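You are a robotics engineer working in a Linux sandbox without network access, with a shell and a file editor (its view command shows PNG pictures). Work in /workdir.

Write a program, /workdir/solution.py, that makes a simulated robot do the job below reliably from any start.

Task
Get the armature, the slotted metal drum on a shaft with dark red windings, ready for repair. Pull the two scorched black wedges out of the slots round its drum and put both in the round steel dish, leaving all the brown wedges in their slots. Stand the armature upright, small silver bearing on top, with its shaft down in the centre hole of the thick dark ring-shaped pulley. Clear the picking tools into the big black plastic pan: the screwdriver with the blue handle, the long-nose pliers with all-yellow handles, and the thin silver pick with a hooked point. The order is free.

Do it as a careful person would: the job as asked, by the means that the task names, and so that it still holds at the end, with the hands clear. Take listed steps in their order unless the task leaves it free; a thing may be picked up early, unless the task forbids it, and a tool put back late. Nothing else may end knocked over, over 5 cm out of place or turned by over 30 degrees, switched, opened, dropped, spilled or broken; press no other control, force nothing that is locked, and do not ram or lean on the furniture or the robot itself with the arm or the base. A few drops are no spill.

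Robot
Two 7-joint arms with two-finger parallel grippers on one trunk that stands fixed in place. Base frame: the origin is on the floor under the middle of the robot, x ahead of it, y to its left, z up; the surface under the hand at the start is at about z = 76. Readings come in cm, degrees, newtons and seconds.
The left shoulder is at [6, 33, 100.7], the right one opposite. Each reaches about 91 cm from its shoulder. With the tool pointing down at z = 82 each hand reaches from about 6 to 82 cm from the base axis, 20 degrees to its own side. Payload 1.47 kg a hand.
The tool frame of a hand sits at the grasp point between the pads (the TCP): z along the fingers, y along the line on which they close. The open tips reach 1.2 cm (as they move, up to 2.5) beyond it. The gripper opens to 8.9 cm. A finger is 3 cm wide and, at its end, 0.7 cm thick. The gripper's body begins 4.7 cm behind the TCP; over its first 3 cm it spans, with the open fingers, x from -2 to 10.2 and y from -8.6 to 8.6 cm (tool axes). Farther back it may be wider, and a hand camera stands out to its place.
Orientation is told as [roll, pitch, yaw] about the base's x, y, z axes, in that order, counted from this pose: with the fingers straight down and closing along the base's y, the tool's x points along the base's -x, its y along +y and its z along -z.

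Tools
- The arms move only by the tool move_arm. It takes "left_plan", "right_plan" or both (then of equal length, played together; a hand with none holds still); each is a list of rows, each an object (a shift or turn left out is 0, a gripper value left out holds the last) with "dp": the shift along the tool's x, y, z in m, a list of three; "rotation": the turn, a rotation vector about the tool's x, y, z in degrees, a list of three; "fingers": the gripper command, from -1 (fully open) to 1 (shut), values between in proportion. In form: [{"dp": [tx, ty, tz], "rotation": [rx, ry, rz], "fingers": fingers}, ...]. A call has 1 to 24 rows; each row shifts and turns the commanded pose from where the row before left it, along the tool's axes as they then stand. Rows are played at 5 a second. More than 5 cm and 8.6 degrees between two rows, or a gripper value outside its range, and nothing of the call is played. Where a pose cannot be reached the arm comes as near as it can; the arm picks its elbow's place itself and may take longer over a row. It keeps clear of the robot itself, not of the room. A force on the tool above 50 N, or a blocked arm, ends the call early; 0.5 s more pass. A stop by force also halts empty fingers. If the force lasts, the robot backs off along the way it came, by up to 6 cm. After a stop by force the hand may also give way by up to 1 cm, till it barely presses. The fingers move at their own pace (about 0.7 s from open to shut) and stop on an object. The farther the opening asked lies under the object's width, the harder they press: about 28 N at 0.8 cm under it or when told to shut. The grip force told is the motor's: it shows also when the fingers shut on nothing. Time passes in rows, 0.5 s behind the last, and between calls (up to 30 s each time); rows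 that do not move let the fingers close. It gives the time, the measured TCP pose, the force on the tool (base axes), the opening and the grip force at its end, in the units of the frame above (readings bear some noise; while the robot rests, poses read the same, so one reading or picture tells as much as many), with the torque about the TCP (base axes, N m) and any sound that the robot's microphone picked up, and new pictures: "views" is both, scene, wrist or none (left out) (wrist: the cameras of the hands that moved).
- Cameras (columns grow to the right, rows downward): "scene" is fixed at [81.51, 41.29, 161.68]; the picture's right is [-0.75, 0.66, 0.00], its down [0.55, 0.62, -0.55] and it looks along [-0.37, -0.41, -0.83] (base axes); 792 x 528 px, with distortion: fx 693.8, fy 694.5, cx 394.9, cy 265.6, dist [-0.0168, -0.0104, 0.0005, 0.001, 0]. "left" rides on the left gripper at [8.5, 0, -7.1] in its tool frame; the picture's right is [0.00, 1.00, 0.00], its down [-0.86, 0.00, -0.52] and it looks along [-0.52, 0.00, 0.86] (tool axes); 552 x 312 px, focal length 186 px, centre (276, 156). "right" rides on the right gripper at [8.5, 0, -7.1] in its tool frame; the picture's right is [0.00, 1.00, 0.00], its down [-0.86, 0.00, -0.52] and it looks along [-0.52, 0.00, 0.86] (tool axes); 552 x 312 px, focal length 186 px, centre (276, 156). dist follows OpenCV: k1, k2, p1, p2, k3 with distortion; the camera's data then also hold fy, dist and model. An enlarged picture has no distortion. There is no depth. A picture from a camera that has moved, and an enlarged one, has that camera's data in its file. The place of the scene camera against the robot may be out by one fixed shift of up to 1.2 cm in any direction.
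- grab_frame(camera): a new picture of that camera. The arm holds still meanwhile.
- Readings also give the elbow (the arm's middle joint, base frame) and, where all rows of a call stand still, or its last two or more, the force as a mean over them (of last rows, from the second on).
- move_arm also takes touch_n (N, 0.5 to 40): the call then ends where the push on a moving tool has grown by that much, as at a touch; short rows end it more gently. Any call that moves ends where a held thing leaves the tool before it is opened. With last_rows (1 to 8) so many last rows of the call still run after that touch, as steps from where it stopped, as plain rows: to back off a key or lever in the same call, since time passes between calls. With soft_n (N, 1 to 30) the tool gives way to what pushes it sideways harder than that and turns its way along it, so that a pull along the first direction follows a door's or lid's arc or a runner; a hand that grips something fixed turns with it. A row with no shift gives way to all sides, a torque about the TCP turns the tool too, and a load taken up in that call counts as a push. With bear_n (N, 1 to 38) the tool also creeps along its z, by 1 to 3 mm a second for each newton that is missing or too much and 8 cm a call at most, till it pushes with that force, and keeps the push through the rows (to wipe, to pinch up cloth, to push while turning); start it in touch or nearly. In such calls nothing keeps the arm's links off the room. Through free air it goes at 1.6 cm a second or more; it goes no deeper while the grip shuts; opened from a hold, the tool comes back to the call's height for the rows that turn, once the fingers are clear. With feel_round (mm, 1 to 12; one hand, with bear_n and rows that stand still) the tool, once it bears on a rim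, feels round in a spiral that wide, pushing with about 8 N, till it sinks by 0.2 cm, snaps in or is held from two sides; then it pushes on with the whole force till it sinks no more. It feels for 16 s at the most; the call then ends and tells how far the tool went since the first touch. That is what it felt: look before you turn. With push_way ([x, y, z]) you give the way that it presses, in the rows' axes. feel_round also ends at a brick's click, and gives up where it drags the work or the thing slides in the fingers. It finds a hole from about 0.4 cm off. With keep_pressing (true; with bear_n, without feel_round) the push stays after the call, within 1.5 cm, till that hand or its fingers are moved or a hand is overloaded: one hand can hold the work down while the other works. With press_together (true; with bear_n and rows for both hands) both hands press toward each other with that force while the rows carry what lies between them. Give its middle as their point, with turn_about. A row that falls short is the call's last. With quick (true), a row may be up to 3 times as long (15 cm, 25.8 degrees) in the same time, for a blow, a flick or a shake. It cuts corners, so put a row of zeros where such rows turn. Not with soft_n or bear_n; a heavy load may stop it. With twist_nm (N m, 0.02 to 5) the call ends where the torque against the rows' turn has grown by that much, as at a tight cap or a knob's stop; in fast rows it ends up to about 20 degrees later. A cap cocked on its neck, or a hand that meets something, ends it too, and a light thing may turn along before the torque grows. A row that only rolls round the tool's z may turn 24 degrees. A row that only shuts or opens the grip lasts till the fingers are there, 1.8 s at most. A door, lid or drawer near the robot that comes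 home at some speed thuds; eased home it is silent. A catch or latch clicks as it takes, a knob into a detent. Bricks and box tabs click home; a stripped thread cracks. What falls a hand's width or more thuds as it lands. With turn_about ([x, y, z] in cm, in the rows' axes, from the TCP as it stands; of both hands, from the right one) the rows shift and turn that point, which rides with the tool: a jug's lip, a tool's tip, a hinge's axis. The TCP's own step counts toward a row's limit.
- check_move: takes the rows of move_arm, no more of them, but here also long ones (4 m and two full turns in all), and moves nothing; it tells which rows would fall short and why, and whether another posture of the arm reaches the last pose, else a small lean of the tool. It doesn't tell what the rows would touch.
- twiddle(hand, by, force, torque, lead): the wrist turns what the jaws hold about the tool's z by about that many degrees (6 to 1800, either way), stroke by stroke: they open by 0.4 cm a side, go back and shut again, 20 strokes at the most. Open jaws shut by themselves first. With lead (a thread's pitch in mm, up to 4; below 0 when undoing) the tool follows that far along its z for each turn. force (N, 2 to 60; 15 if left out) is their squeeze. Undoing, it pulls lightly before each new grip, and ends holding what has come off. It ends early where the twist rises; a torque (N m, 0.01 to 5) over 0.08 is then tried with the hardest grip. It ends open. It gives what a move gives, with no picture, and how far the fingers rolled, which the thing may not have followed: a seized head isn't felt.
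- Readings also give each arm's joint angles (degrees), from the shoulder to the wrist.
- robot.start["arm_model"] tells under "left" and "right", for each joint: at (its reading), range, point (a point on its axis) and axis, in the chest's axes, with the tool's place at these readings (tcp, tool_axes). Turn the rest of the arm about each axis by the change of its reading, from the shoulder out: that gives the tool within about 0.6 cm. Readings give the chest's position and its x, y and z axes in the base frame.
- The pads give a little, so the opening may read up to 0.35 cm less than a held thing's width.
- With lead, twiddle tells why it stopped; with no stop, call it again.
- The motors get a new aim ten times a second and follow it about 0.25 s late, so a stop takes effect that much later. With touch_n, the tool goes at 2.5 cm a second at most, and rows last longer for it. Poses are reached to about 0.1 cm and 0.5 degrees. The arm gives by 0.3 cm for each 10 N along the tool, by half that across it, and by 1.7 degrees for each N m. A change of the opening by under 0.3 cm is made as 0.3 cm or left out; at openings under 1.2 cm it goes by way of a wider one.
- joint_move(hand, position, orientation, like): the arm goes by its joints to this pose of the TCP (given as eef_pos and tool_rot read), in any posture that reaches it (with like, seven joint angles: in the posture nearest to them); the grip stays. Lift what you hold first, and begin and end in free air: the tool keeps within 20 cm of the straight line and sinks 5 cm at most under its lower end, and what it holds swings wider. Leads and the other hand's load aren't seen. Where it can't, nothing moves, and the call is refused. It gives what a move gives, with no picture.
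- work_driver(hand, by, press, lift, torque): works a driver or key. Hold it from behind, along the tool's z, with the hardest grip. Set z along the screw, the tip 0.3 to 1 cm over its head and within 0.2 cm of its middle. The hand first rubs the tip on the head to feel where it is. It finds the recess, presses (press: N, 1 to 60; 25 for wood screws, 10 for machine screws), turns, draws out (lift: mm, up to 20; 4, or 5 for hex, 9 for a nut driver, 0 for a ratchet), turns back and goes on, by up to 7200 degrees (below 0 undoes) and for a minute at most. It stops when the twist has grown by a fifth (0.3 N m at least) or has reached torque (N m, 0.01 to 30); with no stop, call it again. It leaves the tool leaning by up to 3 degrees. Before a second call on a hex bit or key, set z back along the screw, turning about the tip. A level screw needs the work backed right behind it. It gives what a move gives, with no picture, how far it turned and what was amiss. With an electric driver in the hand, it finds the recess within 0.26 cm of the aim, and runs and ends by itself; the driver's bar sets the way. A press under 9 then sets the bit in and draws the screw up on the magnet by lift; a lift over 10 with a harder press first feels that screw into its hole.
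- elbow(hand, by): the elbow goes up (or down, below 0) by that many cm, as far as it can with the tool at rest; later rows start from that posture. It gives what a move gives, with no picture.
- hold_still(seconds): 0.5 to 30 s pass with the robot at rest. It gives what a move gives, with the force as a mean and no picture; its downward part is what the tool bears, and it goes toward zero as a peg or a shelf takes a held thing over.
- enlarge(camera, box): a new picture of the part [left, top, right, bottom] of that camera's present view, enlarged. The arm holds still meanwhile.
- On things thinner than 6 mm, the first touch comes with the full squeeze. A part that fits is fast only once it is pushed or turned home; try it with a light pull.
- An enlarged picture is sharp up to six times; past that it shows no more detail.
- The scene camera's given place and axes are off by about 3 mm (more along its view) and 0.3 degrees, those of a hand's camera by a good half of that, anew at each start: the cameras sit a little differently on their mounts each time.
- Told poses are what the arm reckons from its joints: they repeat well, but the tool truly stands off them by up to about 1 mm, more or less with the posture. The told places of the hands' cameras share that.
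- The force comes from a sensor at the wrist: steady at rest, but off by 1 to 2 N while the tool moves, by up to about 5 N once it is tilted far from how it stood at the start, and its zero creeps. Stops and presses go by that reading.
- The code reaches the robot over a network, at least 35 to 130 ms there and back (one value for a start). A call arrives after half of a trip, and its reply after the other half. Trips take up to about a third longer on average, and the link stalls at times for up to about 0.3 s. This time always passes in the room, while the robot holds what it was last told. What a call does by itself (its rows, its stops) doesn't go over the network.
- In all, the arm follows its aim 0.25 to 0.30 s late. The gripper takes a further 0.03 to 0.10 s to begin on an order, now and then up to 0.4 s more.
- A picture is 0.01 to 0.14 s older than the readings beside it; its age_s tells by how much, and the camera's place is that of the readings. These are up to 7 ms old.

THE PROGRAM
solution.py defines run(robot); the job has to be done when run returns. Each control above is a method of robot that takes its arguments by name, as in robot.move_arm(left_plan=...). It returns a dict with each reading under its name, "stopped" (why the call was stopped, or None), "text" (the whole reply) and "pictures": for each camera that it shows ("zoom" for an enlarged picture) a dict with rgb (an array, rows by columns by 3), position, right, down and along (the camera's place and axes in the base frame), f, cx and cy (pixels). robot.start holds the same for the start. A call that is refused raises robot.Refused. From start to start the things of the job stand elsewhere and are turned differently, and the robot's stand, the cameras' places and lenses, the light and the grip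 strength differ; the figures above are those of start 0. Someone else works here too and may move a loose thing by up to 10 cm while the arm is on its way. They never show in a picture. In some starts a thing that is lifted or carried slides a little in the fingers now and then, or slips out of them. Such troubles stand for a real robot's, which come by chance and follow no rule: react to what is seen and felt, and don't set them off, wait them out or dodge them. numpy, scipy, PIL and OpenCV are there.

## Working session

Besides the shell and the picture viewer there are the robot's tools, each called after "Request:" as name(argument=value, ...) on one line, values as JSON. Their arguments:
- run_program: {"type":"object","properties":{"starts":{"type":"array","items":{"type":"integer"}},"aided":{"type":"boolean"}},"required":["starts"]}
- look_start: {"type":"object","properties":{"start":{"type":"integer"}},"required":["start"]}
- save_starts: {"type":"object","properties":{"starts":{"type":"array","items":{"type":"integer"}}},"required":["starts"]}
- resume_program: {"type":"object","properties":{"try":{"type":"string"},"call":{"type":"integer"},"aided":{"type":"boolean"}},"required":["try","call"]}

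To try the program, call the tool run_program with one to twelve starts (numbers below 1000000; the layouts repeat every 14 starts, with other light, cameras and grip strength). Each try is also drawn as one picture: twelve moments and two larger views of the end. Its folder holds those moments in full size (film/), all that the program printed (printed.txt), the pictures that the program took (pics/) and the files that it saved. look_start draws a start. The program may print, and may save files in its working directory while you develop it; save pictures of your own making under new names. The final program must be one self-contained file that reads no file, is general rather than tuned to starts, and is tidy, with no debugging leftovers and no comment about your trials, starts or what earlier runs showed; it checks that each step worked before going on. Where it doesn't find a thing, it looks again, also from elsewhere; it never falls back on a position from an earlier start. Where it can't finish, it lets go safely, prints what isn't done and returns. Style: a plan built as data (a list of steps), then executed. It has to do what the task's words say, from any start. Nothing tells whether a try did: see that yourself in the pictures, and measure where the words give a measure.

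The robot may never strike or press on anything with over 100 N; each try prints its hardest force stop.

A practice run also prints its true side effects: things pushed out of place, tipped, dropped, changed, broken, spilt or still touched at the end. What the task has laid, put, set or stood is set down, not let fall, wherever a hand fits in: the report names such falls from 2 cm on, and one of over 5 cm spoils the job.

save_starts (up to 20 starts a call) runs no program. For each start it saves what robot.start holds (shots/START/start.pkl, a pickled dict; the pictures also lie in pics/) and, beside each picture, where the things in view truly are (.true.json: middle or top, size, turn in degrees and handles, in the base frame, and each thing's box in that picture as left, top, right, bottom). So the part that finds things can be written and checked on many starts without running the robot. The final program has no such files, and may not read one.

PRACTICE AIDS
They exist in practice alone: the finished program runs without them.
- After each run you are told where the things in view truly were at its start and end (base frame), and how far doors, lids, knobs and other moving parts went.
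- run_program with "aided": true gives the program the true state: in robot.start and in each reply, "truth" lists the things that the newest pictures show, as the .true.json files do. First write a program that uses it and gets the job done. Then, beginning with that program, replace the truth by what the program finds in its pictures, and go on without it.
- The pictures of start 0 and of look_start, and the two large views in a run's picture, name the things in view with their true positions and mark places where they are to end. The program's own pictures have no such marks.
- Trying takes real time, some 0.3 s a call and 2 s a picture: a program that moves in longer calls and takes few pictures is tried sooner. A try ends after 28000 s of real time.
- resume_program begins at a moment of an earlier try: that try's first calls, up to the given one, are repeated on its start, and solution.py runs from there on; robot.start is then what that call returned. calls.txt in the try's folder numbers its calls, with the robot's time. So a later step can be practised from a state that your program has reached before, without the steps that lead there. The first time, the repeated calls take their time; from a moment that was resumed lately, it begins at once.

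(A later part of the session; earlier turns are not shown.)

```bash
cd /workdir; cat src/g_eyes.py src/i_plan.py
```

```text
# --------------------------------------------------------------------------- looking

BALL = unit([np.roll((0, a, b), k) for a in (-1, 1) for b in (-1.62, 1.62) for k in range(3)])
MIDDLE_OF_BENCH = np.array([52.0, 0.0, TABLE])
SURVEYS = [[(34, 26), (64, 20)], [(44, 38), (58, 6), (30, 8)]]     # places to look down from, on each hand's side
ASIDES = np.array([(0, 0, 0), (-8, 0, 0), (0, -9, 0), (0, 9, 0)])   # a new search looks from elsewhere, for glare
SURE_OF_ARMATURE, SURE_OF_WEDGE = 0.37, 0.5
NOTHING = Sighting(0.0, None)

Slot = namedtuple("Slot", "score way")


def finger_screens(pose, opening):
    inner, tip = opening / 2 - 0.1, tip_reach(opening) + 0.1
    outline = [(0, tip), (1, tip), (0, tip - 4), (3.6, tip - 4), (4.2, -4.7), (0, -4.7)]
    clouds = [[(x, s * (inner + y), z) for x in (-1.7, 1.7) for y, z in outline] for s in (-1, 1)]
    clouds.append([(x, y, -4.7) for x in (-2, 2.4) for y in (-9, 9)])
    return [pose.p + np.array(cloud) @ pose.R.T for cloud in clouds]


def looking_down(eye, azimuth, tilt=0.0):
    """The pose of a hand whose camera is at eye and looks down, tipped by tilt toward azimuth."""
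    R = leaning(azimuth, CAMERA_LEAN + tilt)
    return Pose(eye - R @ CAMERA_IN_TOOL, R)


def has_moved(before, after):
    return flat_distance(before.p, after.p) > 2.0


class Eyes:
    """Finds things with the cameras and remembers where each was seen last."""

    def __init__(self, rig):
        self.rig, self.known, self.gapes, self.overview = rig, {}, {}, []
        self.vain_searches = Counter()
        self.first = dict(rig.robot.start["pictures"])
        self.first_poses = {hand: rig.pose(hand) for hand in SIDE}

    # ----- pictures

    def screens(self, camera, subject=None):
        """What hides the scene from a camera: the fingers, the arms, and a load unless the picture is of that."""
        clouds = []
        for hand, arm in self.rig.arms.items():
            pose, opening = self.rig.pose(hand), self.rig.opening(hand)
            clouds += finger_screens(pose, opening)
            if self.rig.is_gripping(hand) and (subject is None or np.linalg.norm(subject - pose.p) > 6):
                clouds.append(pose.p + 0.7 * opening * BALL)
            if hand != camera:
                centres, radii = arm.balls(self.rig.posture(hand))
                clouds += [centre + 0.85 * radius * BALL for centre, radius in zip(centres[0, :-1], radii)]
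        return clouds

    def frame(self, camera, subject=None):
        return View(self.rig.call("grab_frame", camera=camera)["pictures"][camera], self.screens(camera, subject))

    def zoom(self, camera, centre, radius):
        """A picture enlarged so far that it just holds a ball of this radius."""
        lens, size = View(self.first[camera]), np.array(self.first[camera]["rgb"].shape[1::-1])
        point = centre
        if camera in SIDE:      # the lens stands where the hand stood in its first picture
            point = carried(Pose(centre, np.eye(3)), self.rig.pose(camera), self.first_poses[camera]).p
        corners = np.clip(lens.project(point + radius * 1.15 * BALL), 0, size)
        part = np.clip(np.max(np.ptp(corners, axis=0) / size), 1 / 6, 1)
        if part > 0.9:
            return self.frame(camera, centre)
        corner = np.clip((corners.min(axis=0) + corners.max(axis=0) - part * size) / 2, 0, size - part * size)
        box = np.concatenate([corner, corner + part * size]).round(1).tolist()
        reply = self.rig.call("enlarge", camera=camera, box=box)
        return View(reply["pictures"]["zoom"], self.screens(camera, centre))

    def bring_camera(self, routes):
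        """Begin the best of the routes, with the other hand out of the way; gives the hand."""
        route = self.rig.begin(routes, self.rig.make_room)
        self.rig.set_opening(route.hand, FULL_OPENING)
        return route.hand

    def look_down_on(self, point):
        routes = []
        for hand, aside, short in itertools.product(SIDE, (0, -25, 25, -60, 60), (4, 10, 18, -6)):
            azimuth = azimuth_of(point - self.rig.arms[hand].shoulder) + aside
            eye = at_height(point, CRUISE + 11) - short * heading(azimuth)
            pose = looking_down(eye, azimuth, short - 4)
            if short <= 4 and self.rig.is_at(hand, pose, within=5, turned=12):
                return hand
            crossing = max(0.0, -SIDE[hand] * point[1] - 5) / 3
            way = flat_distance(self.rig.pose(hand).p, point) / 15
            routes.append(Route(hand, [pose], abs(short - 4) + abs(aside) / 8 + crossing + way))
        return self.bring_camera(routes)

    def survey(self, round_):
        """Picture the whole bench from above; the second round does it from other places and with the scene camera."""
        self.overview = []
        for hand in SIDE:
            self.rig.park(hand)
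        if round_:
            self.overview.append(self.frame("scene"))
        for hand, side in SIDE.items():
            for x, y in SURVEYS[round_]:
                poses = [looking_down(np.array([x, side * y, CRUISE + 13]), side * aside) for aside in (0, -25, 25)]
                self.bring_camera([Route(hand, [pose], 2 * k) for k, pose in enumerate(poses)])
                self.overview.append(self.frame(hand))

    # ----- things

    @staticmethod
    def candidates(name, views, centre, radius, count):
        if name == "armature":
            return [s.pose for s in spot_windings(views, centre, radius, count) if s.score > 0.08]
        if name == "wedge":
            return [s.pose for view in views for s in spot_wedges(view, at_height(centre, MAT), radius)][:count]
        spares = 9 * count if SHAPES[name].tells else 0
        sightings = [s for s in spot_flat(name, views, centre, radius, count + spares) if s.score > 0.2]
        if SHAPES[name].tells:
            sightings = best_first(measure_flat(name, views, s.pose) for s in sightings)
        return [s.pose for s in sightings[:count]]

    def examine(self, name, camera, guess):
        """Take a close look at a place; gives what fits the thing best there."""
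        if name == "armature":
            view = self.zoom(camera, guess.p, 8.0)
            fit = pose_armature(view, spot_windings([view], guess.p, 5, 1)[0].pose.p)
            return fit._replace(score=fit.score * FAIR_FIT / SURE_OF_ARMATURE)
        centre = at_height(guess.p, SHAPES[name].height)
        view = self.zoom(camera, centre, extent(name) + 2)
        if name == "wedge":
            return (spot_wedges(view, centre, 2) + [NOTHING])[0]
        return best_flat(name, view, centre, 3)

    def watch(self, name, camera, guess):
        """Look for a thing at and round a place without moving; gives what fits it best."""
        best = self.examine(name, camera, guess)
        if best.score < CLEAR_FIT or has_moved(guess, best.pose):
            for other in self.candidates(name, [self.frame(camera)], guess.p, 22, 3):
                best = best_first([best, self.examine(name, camera, other)])[0]
                if best.score >= CLEAR_FIT:
                    break
        return best

    def triangulate(self, name, guess, above):
        """Look at a place from two sides. A look-alike of another height seems to shift, and counts for nothing."""
        one, other = (self.examine(name, self.look_down_on(above + 10 * heading(by)), guess) for by in (90, -90))
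        if flat_distance(one.pose.p, other.pose.p) > 0.7:
            return NOTHING
        return Sighting((one.score + other.score) / 2, Pose((one.pose.p + other.pose.p) / 2, one.pose.R))

    def visit(self, name, guess, aside):
        """Bring a camera over a place, or so far aside of it; gives what fits the thing best there."""
        try:
            if name == "pulley":
                return self.triangulate(name, guess, guess.p + aside)
            return self.watch(name, self.look_down_on(guess.p + aside), guess)
        except OutOfReach:
            return NOTHING

    def accept(self, name, sighting):
        """Remember a sighting if it is good enough; gives whether it is."""
        if sighting.score >= FAIR_FIT:
            self.known[name], self.gapes[name] = sighting.pose, sighting.gape
        return sighting.score >= FAIR_FIT

    def searches(self, name):
        """Lists of places to look for a thing: where it was seen last, then the likeliest in ever fresher surveys."""
        if name in self.known:
            yield [self.known[name]]
            del self.known[name]
        for round_ in ([None] if self.overview else []) + [0, 1]:
            if round_ is not None:
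                self.survey(round_)
            yield self.candidates(name, self.overview, MIDDLE_OF_BENCH, 56, 3)

    def find(self, name):
        """The pose of a thing, from a fresh look at it from above. A fit that is only fair has to beat its rivals."""
        for guesses, aside in zip(self.searches(name), ASIDES) if self.vain_searches[name] < 2 else ():
            best = NOTHING
            for guess in guesses:
                if best.score < CLEAR_FIT:
                    best = best_first([best, self.visit(name, guess, aside)])[0]
            if self.accept(name, best):
                return best.pose
        self.vain_searches[name] += 1
        raise Lost(f"the {name} is nowhere to be seen")

    def recall(self, name):
        return self.known[name] if name in self.known else self.find(name)

    def confirm(self, name, hand):
        """The pose of a thing that the hand has come near."""
        if not any(self.accept(name, self.watch(name, camera, self.known[name])) for camera in (hand, "scene")):
            raise Setback(f"the {name} is no longer where it was")
        return self.known[name]

    def follow(self, name, hand):
        """The pose of the thing that a load is about to be put in: the known one, unless it is clearly elsewhere."""
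        for camera in (hand, "scene"):
            known = self.known[name]
            score, pose, _ = best_flat(name, self.frame(camera), known.p, 12)
            if has_moved(known, pose) and score >= CLEAR_FIT:
                self.known[name] = pose
            if not has_moved(self.known[name], pose) and score >= 0.75 * FAIR_FIT:
                break
        return self.known[name]

    def is_in_pulley(self, armature):
        """Whether the armature stands at the height of its seat, in the middle of the pulley."""
        if not is_at_seat_height(armature):
            return False
        rim = best_flat("pulley's rim", self.zoom(self.look_down_on(armature.p), armature.p, 8), armature.p, 1.3)
        if rim.score >= 0.85 * FAIR_FIT:
            self.known["pulley"] = rim.pose
        return "pulley" in self.known and not has_moved(self.known["pulley"], armature)

    def armature_at(self, camera, guess, give):
        """The pose of the armature if it is about at guess."""
        sighting = measure_armature(self.zoom(camera, guess.p + guess.R[:, 2], 6.5), guess, give)
        if sighting.score < 0.85 * SURE_OF_ARMATURE:
            raise Setback("the armature is not where it should be")
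        return sighting.pose

    def slots_from(self, hand, within):
        """The slots within an angle of a hand's camera: how clearly a wedge sticks out of each, and its direction."""
        known = self.known["armature"]
        guess, give = (level(known.p, SEATED), 0.12) if is_at_seat_height(known) else (known, 0.3)
        armature = self.known["armature"] = self.armature_at(hand, guess, give)
        eye = self.rig.pose(hand).p + self.rig.pose(hand).R @ CAMERA_IN_TOOL
        R = frame(armature.R[:, 2], eye - armature.p)
        directions, signs = wedge_signs(self.zoom(hand, armature.p + R @ [3.2, 0, 0.7], 2.6), armature)
        in_front = directions @ R[:, 0] > np.cos(np.radians(within))
        return best_first(map(Slot, signs[in_front], directions[in_front]))

    def look_across(self, armature, side):
        """Bring a camera to where it sees a side of the armature well, at a slant to its axis."""
        routes = []
        for hand, aside, slant in itertools.product(SIDE, (0, -15, 15), (50, 62, 42)):
            back = frame(armature.R[:, 2], side) @ turn(UP, aside) @ turn([0, 1, 0], slant)[:, 2]
            eye = armature.p + back * (CRUISE + 9 - armature.p[2]) / max(back[2], 0.55)
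            tilt = np.degrees(np.arccos(back[2]))
            azimuth = azimuth_of(-back if tilt > 20 else eye - self.rig.arms[hand].shoulder)
            pose = looking_down(at_height(eye, CRUISE + 11), azimuth, max(0.0, tilt - 25))
            routes.append(Route(hand, [pose], abs(aside) / 5 + abs(slant - 50) / 5))
        return self.bring_camera(routes)

    def wedges(self, wanted, empty=()):
        """Directions to the scorched wedges that stick out of the armature; looks round it till enough are seen.

        Slots at which the fingers have closed on nothing count for less."""
        armature, found = self.known["armature"], []
        sides = [heading(WEDGES_FACE + by) for by in (24, -24, 70, -70, -115)] if stands(armature) else [UP]
        for side in sides:
            if len(found) >= wanted:
                break
            try:
                slots = self.slots_from(self.look_across(armature, side), 32 if stands(armature) else 42)
            except Setback:
                continue
            for score, way in slots:
                doubt = 0.2 * sum(way @ other > 0.985 for other in empty)
                if score - doubt >= SURE_OF_WEDGE and all(way @ other < 0.93 for other in found):
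                    found.append(way)
        return found[:wanted]

    def wedges_in_dish(self):
        floor = at_height(self.find("dish").p, DISH_FLOOR)
        return count_wedges(self.zoom(self.look_down_on(floor), floor, 7), floor, 5.4)

    def loose_wedge(self, near):
        """Whether a wedge lies loose about there, outside the dish."""
        dish, hand = self.recall("dish"), self.look_down_on(near)
        ahead = heading(azimuth_of(self.rig.pose(hand).R[:, 0]))
        for along, across in ((0, 0), (-8, 0), (8, 0), (0, -14), (0, 14)):
            tile = at_height(near, MAT) + along * ahead + across * np.cross(UP, ahead)
            for guess in self.candidates("wedge", [self.zoom(hand, tile, 5)], tile, 9, 3):
                score, pose, _ = self.examine("wedge", hand, guess)
                if score >= FAIR_FIT and flat_distance(pose.p, dish.p) > extent("dish"):
                    self.known["wedge"] = pose
                    return True
        return False

    def bare_spot(self):
        """A wide empty place on the bench that both hands reach."""
        between = np.array([40.0, 0.0, TABLE])
        patch = Patch([self.frame(self.look_down_on(between))], level(between, TABLE), 32, 2)
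        light = patch.maps["light"]
        bare = (patch.clear == 0) | (np.abs(light - np.percentile(light[patch.clear > 0], 70)) < 0.3)
        room = cv2.distanceTransform(bare.astype(np.uint8), cv2.DIST_L2, 5) / patch.scale
        for name in ("dish", "pan"):
            middle = at_height(self.recall(name).p, TABLE)
            room = np.minimum(room, np.linalg.norm(patch.points - middle, axis=-1) - extent(name))
        worth = np.minimum(room, 12) - 0.1 * np.linalg.norm(patch.points - between, axis=-1)
        return patch.points[peaks(patch.within(worth.astype(np.float32), 16), 1, 1)[0]]


# --------------------------------------------------------------------------- the plan

Step = namedtuple("Step", "goal check action arguments")
PLAN = [
    Step("the armature stands upright in the pulley", Job.armature_stands, Job.stand_armature, ()),
    Step("one scorched wedge lies in the dish", Job.dish_holds, Job.clear_wedge, (1,)),
    Step("both scorched wedges lie in the dish", Job.dish_holds, Job.clear_wedge, (2,)),
    Step("the pick lies in the pan", Job.tool_is_in_pan, Job.clear_tool, ("pick",)),
    Step("the screwdriver lies in the pan", Job.tool_is_in_pan, Job.clear_tool, ("screwdriver",)),
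    Step("the pliers lie in the pan", Job.tool_is_in_pan, Job.clear_tool, ("pliers",)),
    Step("both scorched wedges still lie in the dish", Job.dish_holds, Job.clear_wedge, (2,)),
    Step("the armature still stands in the pulley", Job.armature_stands, Job.stand_armature, ()),
]
TRIES, PASSES = 6, 2
FAULTS = (Setback, LookupError, ValueError, cv2.error)      # a fit can break down on a picture that shows too little


def carry_out(job, step):
    """Act till the step's check holds; gives whether it does."""
    tries = 0
    while tries <= TRIES:
        try:
            if step.check(job, *step.arguments):
                return True
            if tries < TRIES:
                step.action(job, *step.arguments)
        except FAULTS as fault:
            print(f"{type(fault).__name__} on the way to '{step.goal}': {fault}.")
            tries += 2 * isinstance(fault, Lost)
        with suppress(Setback):
            job.withdraw()
        tries += 1
    return False


def run(robot):
    job = Job(robot)
    for _ in range(PASSES):
        undone = [step for step in PLAN if not carry_out(job, step)]
        if not undone:
            break
    for hand in SIDE:
        with suppress(Setback):
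            job.rig.park(hand)
    print("Not done: " + "; ".join(step.goal for step in undone) + "." if undone else "The job is done.")
```

```bash
cd /workdir; cat src/d_vision.py
```

```text
# --------------------------------------------------------------------------- pictures

BENCH = (20.0, 95.0, 60.0)      # the part of it that the arms can work on: nearest x, farthest x, half width
FEATURES = ("edges", "light", "red", "blue", "yellow", "wine", "slender", "sooty", "grey", "black")


def ramp(value, zero, one):
    return np.clip((value - zero) / (one - zero), 0.0, 1.0)


def blurred(image, sigma):
    return cv2.GaussianBlur(image, (0, 0), sigma) if sigma > 0.25 else image


def look_up(image, spots):
    """The values of an image at spots given as column + 1j * row."""
    columns, rows = spots.real.astype(np.float32), spots.imag.astype(np.float32)
    return cv2.remap(np.ascontiguousarray(image, np.float32), columns, rows, cv2.INTER_LINEAR)


class View:
    """A picture with its camera. Screens are convex clouds of points that hide the scene behind them."""

    def __init__(self, picture, screens=()):
        self.rgb = picture["rgb"].astype(np.float32)
        self.eye = np.array(picture["position"], float)
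        self.axes = np.array([picture["right"], picture["down"], picture["along"]], float)
        self.focal = np.array([picture["f"], picture.get("fy", picture["f"])])
        self.centre = np.array([picture["cx"], picture["cy"]])
        self.distortion = picture.get("dist", (0.0,) * 5)
        self.clear = np.ones(self.rgb.shape[:2], np.float32)
        for cloud in screens:
            if self.depth(cloud).min() > 1:
                corners = np.clip(self.project(cloud), -2e4, 2e4).astype(np.int32)
                cv2.fillConvexPoly(self.clear, cv2.convexHull(corners), 0.0)

    def depth(self, points):
        return (points - self.eye) @ self.axes[2]

    def project(self, points):
        local = (points - self.eye) @ self.axes.T
        x, y = np.moveaxis(local[..., :2] / np.maximum(local[..., 2:], 1e-3), -1, 0)
        k1, k2, p1, p2, k3 = self.distortion
        r2 = np.minimum(x * x + y * y, 1.0)
        gain = 1 + r2 * (k1 + r2 * (k2 + r2 * k3))
        bent = [x * gain + 2 * p1 * x * y + p2 * (r2 + 2 * x * x), y * gain + p1 * (r2 + 2 * y * y) + 2 * p2 * x * y]
        return np.stack(bent, axis=-1) * self.focal + self.centre

    def features(self, points, scale):
        """Edges and colours on a grid of points that has `scale` points to the cm, and where they are in sight."""
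        pixels = np.clip(self.project(points) - 0.5, -9, 9999).astype(np.float32)
        clear = cv2.remap(self.clear, pixels, None, cv2.INTER_NEAREST)
        clear = cv2.erode(clear, np.ones((5, 5), np.uint8))
        if not clear.any():
            return {name: 0 * clear for name in FEATURES}, clear
        fineness = self.focal[0] / np.median(self.depth(points[clear > 0])) / scale
        smooth = blurred(self.rgb, 0.4 * fineness)
        rgb = cv2.remap(smooth, pixels, None, cv2.INTER_LINEAR, borderMode=cv2.BORDER_REPLICATE)
        r, g, b = np.moveaxis(np.log(blurred(rgb, 0.6) + 8), -1, 0)
        light, warm, sallow = (r + g + b) / 3, r - g, g - b
        width = np.hypot(1.0, 0.8 / fineness)
        steps = [(cv2.Sobel(c, -1, 1, 0) + 1j * cv2.Sobel(c, -1, 0, 1)) * width / 3 for c in (light, warm, sallow)]
        edges = sum(s * s for s in steps) / (sum(np.abs(s) ** 2 for s in steps) + 0.13 ** 2)
        bright = np.percentile(light[clear > 0], 75)
        colour = np.dstack([light - 2, 2 * warm + 2, 2 * sallow + 2])
        usual = cv2.medianBlur(np.clip(colour * 60, 0, 255).astype(np.uint8), 2 * int(1.6 * scale) + 1)
        odd = colour - usual / np.float32(60)
        oddness = np.linalg.norm(odd, axis=2)
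        yellow = ramp(sallow - warm, 0.0, 0.2) * ramp(sallow, 0.2, 0.35) * ramp(warm, -0.15, 0.0)
        glaring_yellow = ramp(rgb[..., :2].min(axis=2), 230, 245) * ramp(sallow - warm, 0.02, 0.08)
        return {
            "edges": edges,
            "light": light,
            "red": warm - sallow,
            "blue": ramp(warm, -0.1, -0.45) * ramp(sallow, -0.05, -0.25),
            "yellow": np.maximum(yellow, glaring_yellow),
            "wine": ramp(warm - sallow, 0.27, 0.5) * ramp(warm, 0.25, 0.45) * ramp(light - bright, -0.1, -0.4),
            "slender": ramp(oddness, 0.12, 0.36),
            "sooty": ramp(oddness, 0.2, 0.6) * ramp(odd[..., 0], -0.1, -0.35) * ramp(warm, 0.5, 0.35),
            "grey": ramp(warm + sallow, 0.42, 0.28),
            "black": ramp(light - bright, -0.25, -0.7) * ramp(np.abs(warm - 0.1), 0.45, 0.25),
        }, clear


class Patch:
    """What some views show, laid on a square of a plane. Each spot is taken from the views that face it best."""

    def __init__(self, views, plane, half, scale):
        self.plane, self.scale, self.middle = plane, scale, int(half * scale)
        ticks = np.arange(-self.middle, self.middle + 1) / scale
        points = plane.p + ticks[None, :, None] * plane.R[:, 0] + ticks[:, None, None] * plane.R[:, 1]
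        sums, total = dict.fromkeys(FEATURES, 0.0), 0.0
        for view in views:
            features, clear = view.features(points, scale)
            weight = clear * (0.1 + np.abs(unit(view.eye - points) @ plane.R[:, 2])).astype(np.float32) ** 10
            total = total + weight
            sums = {name: sums[name] + weight * features[name] for name in FEATURES}
        self.points, self.clear = points, (total > 0).astype(np.float32)
        self.maps = {name: sums[name] / np.where(total > 0, total, 1) for name in FEATURES}

    def within(self, score, radius):
        """The smoothed map of scores, struck out beyond radius from the middle and off the bench."""
        x, y, _ = np.moveaxis(self.points, -1, 0)
        near = np.linalg.norm(self.points - self.plane.p, axis=-1) <= radius
        return np.where(near & (x > BENCH[0]) & (x < BENCH[1]) & (np.abs(y) < BENCH[2]), blurred(score, 0.7), -1.0)


# --------------------------------------------------------------------------- flat things

def arc(radius, start=0, end=180, centre=(0, 0)):
    angles = np.radians(np.linspace(start, end, 2 + int(abs(end - start) / 6)))
    return list(centre + radius * np.column_stack([np.cos(angles), np.sin(angles)]))


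# Outlines from above, one half of each, with x along the thing. The body has the colour; lines are further edges.
# The height is that of the outline; a thing looks the same again after period; detail is how finely it is drawn.
# A tell is two boxes (x, x, y, y), by how much more the colour must cover the first, as drawn or mirrored,
# and what failing that takes off the score. Gapes are the angles to which a thing with a pivot may stand open.
Shape = namedtuple("Shape", "height period detail colour body lines tells gapes", defaults=([], [], (0,)))
SHAPES = {
    "screwdriver": Shape(
        TABLE + 1.7, 360, 1.0, "blue",
        body=[(0, 0), (0, 0.7), (-0.7, 1), (-1.6, 0.87), (-3.2, 1.1), (-5.5, 1.3), (-7, 1.15), (-7.85, 0.6),
              (-7.85, 0)],
        lines=[[(0.2, 0.25), (7, 0.25)]]),
    "pliers": Shape(
        TABLE + 1.1, 360, 1.0, "yellow",
        body=[(-2, 0.55), (-1.65, 1.5), (-2.7, 1.8), (-4.5, 2), (-6.2, 2.1), (-8.3, 1.75), (-8.3, 0.78), (-6.2, 1.1),
              (-2.7, 0.77), (-2, 0.55)],
        lines=[[(3.8, 0.15), (0.8, 0.75), (0, 0.92), (-0.7, 0.8), (-1.65, 1.35)]],
        gapes=(0, 11, 22, 32)),
    "pick": Shape(
        TABLE + 0.9, 360, 1.3, "slender",
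        body=[(-3.2, 0), (-3.2, 0.16), (0, 0.16), (0, 0.43), (4.9, 0.43), (4.9, 0)],
        lines=[[(-0.1, 0.16), (-2.8, 0.16)]],
        tells=[((0.6, 4.3, -1, 1), (-2.6, -0.6, -1, 1), 0.12, 0.3),              # the handle is thicker than the stem,
               ((0.6, 4.3, -0.3, 0.3), (5.6, 6.6, -0.3, 0.3), 0.4, 0.3),         # it ends here
               ((0.6, 4.3, -0.3, 0.3), (0.6, 4.3, 0.75, 1.2), 0.5, 0.3),         # and is no thicker;
               ((-2.6, -0.6, -0.12, 0.12), (-5, -4.2, -0.2, 0.2), 0.25, 0.3),    # the stem ends there,
               ((-4, -2.9, 0.45, 0.95), (-4, -2.9, -0.95, -0.45), 0.09, 0.1)]),  # in a hook to one side
    "wedge": Shape(TABLE + 0.5, 180, 1.0, "sooty", body=[(1, 0), (1, 0.2), (-1, 0.2), (-1, 0)]),
    "pulley": Shape(TABLE + 4.1, 0, 1.3, None, body=arc(5.2), lines=[arc(r) for r in (1.75, 2.3, 2.95, 3.25, 4.0)]),
    "pulley's rim": Shape(TABLE + 4.1, 0, 1.3, None, body=arc(5.2)),
    "dish": Shape(TABLE + 4.2, 0, 0.7, "grey", body=arc(7.4)),
    "pan": Shape(
        TABLE + 5.8, 180, 0.5, "black",
        body=[(11, 0)] + arc(2.6, 0, 90, (8.4, 5.4)) + arc(2.6, 90, 180, (-8.4, 5.4)) + [(-11, 0)]),
}
FAIR_FIT, CLEAR_FIT = 0.55, 0.7

Sighting = namedtuple("Sighting", "score pose gape", defaults=(0,))


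def opened(shape, gape):
    """The shape with its two halves spread by this angle about the pivot."""
    def spread(line):
        points = np.array(line, float) @ [1, 1j]
        points *= np.exp(0.5j * np.radians(gape) * np.sign(points.real))
        return np.column_stack([points.real, points.imag])

    return shape._replace(body=spread(shape.body), lines=[spread(line) for line in shape.lines])


def traced(lines, scale):
    """Points, as complex numbers, every half grid step along the lines and their mirror images, and their ways."""
    points, ways = [], []
    for line in lines:
        corners = np.array(line, float) @ [1, 1j]
        for a, b in zip(corners, corners[1:]):
            n = int(np.ceil(abs(b - a) * 2 * scale))
            if n:
                points.append(a + (b - a) * (np.arange(n) + 0.5) / n)
                ways.append(np.full(n, (b - a) / abs(b - a) * np.sqrt(abs(b - a) / n)))
    points, ways = np.concatenate(points), np.concatenate(ways)
    return np.concatenate([points, points.conj()]), np.concatenate([ways, ways.conj()])


def extent(name):
    return float(np.abs(traced([SHAPES[name].body] + SHAPES[name].lines, 1)[0]).max())


def stencils(shape, yaw, scale):
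    """Correlation kernels of a shape: edge ways, edge weights, and body against its surroundings."""
    spin = np.exp(1j * np.radians(yaw))
    points, ways = traced([shape.body] + shape.lines, scale)
    length = np.sum(np.abs(ways) ** 2)
    spots = points * spin * scale
    rim = max(2, int(round(0.09 * np.abs(points).max() * scale)))
    half = int(np.abs(spots).max()) + 2 * rim + 2
    cells = np.round(spots.imag).astype(int) + half, np.round(spots.real).astype(int) + half
    across, weights = np.zeros((2 * half + 1,) * 2, np.complex64), np.zeros((2 * half + 1,) * 2, np.float32)
    np.add.at(across, cells, -(ways * spin) ** 2 / length)
    np.add.at(weights, cells, np.abs(ways) ** 2 / length)
    body, corners = np.zeros(weights.shape, np.uint8), np.array(shape.body, float) @ [1, 1j]
    for outline in (corners, corners.conj()):
        outline = outline * spin * scale + half * (1 + 1j)
        cv2.fillPoly(body, [np.round(16 * np.column_stack([outline.real, outline.imag])).astype(np.int32)], 1, shift=4)
    grown = [cv2.dilate(body, cv2.getStructuringElement(cv2.MORPH_ELLIPSE, (2 * k + 1,) * 2)) for k in (1, 1 + rim)]
    inside, around = cv2.erode(body, np.ones((2, 2), np.uint8)), grown[1] - grown[0]
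    return across, weights, *((part / max(1, part.sum())).astype(np.float32) for part in (inside, around))


def correlate(image, kernel):
    image, kernel = np.ascontiguousarray(image, np.float32), np.ascontiguousarray(kernel)
    return cv2.filter2D(image, -1, kernel, borderType=cv2.BORDER_CONSTANT)


def match(shape, patch, yaws):
    """For each spot of the patch, how well the shape fits there at best, and at which yaw and gape."""
    best, best_form = np.full(patch.clear.shape, -1.0), np.zeros(patch.clear.shape + (2,))
    edges = patch.maps["edges"]
    for yaw, gape in itertools.product(yaws, shape.gapes):
        across, weights, inside, around = stencils(opened(shape, gape), yaw, patch.scale)
        score = correlate(edges.real, across.real) + correlate(edges.imag, across.imag)
        score /= np.maximum(correlate(patch.clear, weights), 0.7)
        if shape.colour:
            share = [correlate(patch.maps[shape.colour], part) / np.maximum(correlate(patch.clear, part), 0.6)
                     for part in (inside, around)]
            score = (score + share[0] - share[1]) / 2
        best_form[score > best] = yaw, gape
        best = np.maximum(best, score)
    return best, best_form


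def peaks(score, apart, count):
    """(row, column) of the highest peaks of a map, highest first."""
    score, found = score.copy(), []
    for _ in range(count):
        peak = cv2.minMaxLoc(score)[3]
        cv2.circle(score, peak, int(apart), -1.0, -1)
        found.append(peak[::-1])
    return found


def best_fits(shape, patch, yaws, radius, apart, count):
    """Where the shape fits best within radius of the middle of the patch."""
    scores, forms = match(shape, patch, yaws)
    return [Sighting(scores[cell], Pose(patch.points[cell], turn(UP, forms[cell][0])), forms[cell][1])
            for cell in peaks(patch.within(scores, radius), apart * patch.scale, count)]


def level(point, z):
    return Pose(at_height(point, z), np.eye(3))


def spot_flat(name, views, centre, radius, count):
    """The likeliest places of a flat thing within about radius of centre."""
    shape, size = SHAPES[name], extent(name)
    patch = Patch(views, level(centre, shape.height), radius + size, 4.5 * shape.detail)
    yaws = np.arange(0, shape.period or 1, min(15.0, 45 / size / shape.detail))
    return best_fits(shape._replace(gapes=shape.gapes[::2]), patch, yaws, radius, max(1.2, 0.6 * size), count)


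def tell_margins(shape, views, pose):
    """By how much a thing that lies at the pose passes each tell of the shape."""
    patch = Patch(views, pose, max(np.abs(tell[:2]).max() for tell in shape.tells) + 1, 24)

    def cover(x0, x1, y0, y1, mirror):
        box = np.linspace(x0, x1, 24) + 1j * mirror * np.linspace(y0, y1, 24)[:, None]
        spots = box * patch.scale + patch.middle * (1 + 1j)
        return look_up(patch.maps[shape.colour], spots).mean() if look_up(patch.clear, spots).mean() > 0.7 else np.nan

    return [np.nan_to_num([cover(*more, mirror) - cover(*less, mirror) for mirror in (1, -1)]).max() - least
            for more, less, least, _ in shape.tells]


def measure_flat(name, views, guess):
    """The pose of a flat thing that lies about at guess."""
    shape, size = SHAPES[name], extent(name)
    patch = Patch(views, level(guess.p, shape.height), 1.3 * size + 2, 9 * shape.detail)
    steps = np.arange(-5, 6) * 12 / size / shape.detail if shape.period else np.zeros(1)
    fit = best_fits(shape, patch, azimuth_of(guess.R[:, 0]) + steps, 0.4 + 0.1 * size, 0, 1)[0]
    if not shape.tells:
        return fit
    failings = ramp(np.array(tell_margins(shape, views, fit.pose)), 0, -0.1)
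    return fit._replace(score=fit.score - failings @ [tell[-1] for tell in shape.tells])


def end_for_end(name, pose):
    """The pose in which a thing covers the same ground the other way round."""
    along = np.array(SHAPES[name].body)[:, 0]
    return Pose(pose.p + (along.min() + along.max()) * pose.R[:, 0], rolled(pose.R))


def best_flat(name, view, centre, radius):
    """The best fit of a flat thing within about radius of centre, whichever way round it lies."""
    pose = spot_flat(name, [view], centre, radius, 1)[0].pose
    poses = [pose, end_for_end(name, pose)] if SHAPES[name].period == 360 else [pose]
    return best_first(measure_flat(name, [view], pose) for pose in poses)[0]


def blobs(patch, mask):
    """A mask for each part of a mask that hangs together and is more than a speck."""
    _, labels, stats, _ = cv2.connectedComponentsWithStats(mask.astype(np.uint8))
    return [labels == k for k in np.flatnonzero(stats[1:, cv2.CC_STAT_AREA] > 0.15 * patch.scale ** 2) + 1]


def sooty_blobs(patch):
    """Masks of the small black things on the patch, and of their darkest parts, as a stain may cling to one."""
    light = patch.maps["light"]
    for blob in blobs(patch, patch.maps["sooty"] > 0.5):
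        if blob.sum() < 2 * patch.scale ** 2:
            yield blob
            for depth in (0.4, 0.28):
                yield from blobs(patch, blob & (light < np.percentile(light[blob], 10) + depth))


def bar_like(patch, blob):
    """The pose, length and width of the bar that is most like a blob, and the blob's area."""
    points = patch.points[blob]
    variances, axes = np.linalg.eigh(np.cov(points[:, :2].T))
    width, length = np.sqrt(12 * np.abs(variances))
    return Pose(points.mean(axis=0), turn(UP, azimuth_of(axes[:, 1]))), length, width, len(points) / patch.scale ** 2


def spot_wedges(view, centre, radius):
    """Small black bars that lie by themselves within radius of centre, at its height."""
    patch, found = Patch([view], Pose(centre, np.eye(3)), radius + 2, 24), []
    light = patch.maps["light"]
    for blob in sooty_blobs(patch):
        pose, length, width, area = bar_like(patch, blob)
        is_bar = 1.7 < length < 2.3 and width < 0.6 and area > max(0.2, 0.85 * length * width)
        is_new = all(flat_distance(pose.p, other.pose.p) > 1 for other in found)
        if is_bar and is_new and flat_distance(pose.p, centre) < radius:
            gap = cv2.distanceTransform((~blob).astype(np.uint8), cv2.DIST_L2, 3) / patch.scale
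            around = (gap > 0.2) & (gap < 0.7)
            clutter = patch.maps["slender"][around].mean()
            is_gap_in_metal = patch.maps["grey"][around].mean() > 0.6 and clutter > 0.2
            stands_out = np.percentile(light[around], 30) > np.median(light[blob]) + 0.4
            if patch.clear[around].all() and stands_out and not is_gap_in_metal:
                found.append(Sighting(1 - clutter - abs(length - 2) / 2, pose))
    return best_first(found)


def count_wedges(view, centre, radius):
    """How many wedges lie on a bright floor within radius of centre. Two may touch; their shadows are left out."""
    patch, count = Patch([view], Pose(centre, np.eye(3)), radius + 2, 24), 0
    light = patch.maps["light"]
    floor = np.median(light[np.linalg.norm(patch.points - centre, axis=-1) < radius])
    for blob in blobs(patch, patch.maps["sooty"] > 0.5):
        darkest = np.percentile(light[blob], 15)
        if darkest < floor - 0.5:
            pose, length, width, area = bar_like(patch, blob & (light < (darkest + floor) / 2))
            if flat_distance(pose.p, centre) < radius and 1.5 < length < 4.4 and area < 1.9:
                count += 2 if area > 0.4 and (length > 2.4 or width > 0.65) else 1
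    return count


def best_first(sightings):
    return sorted(sightings, key=lambda sighting: -sighting.score)
```

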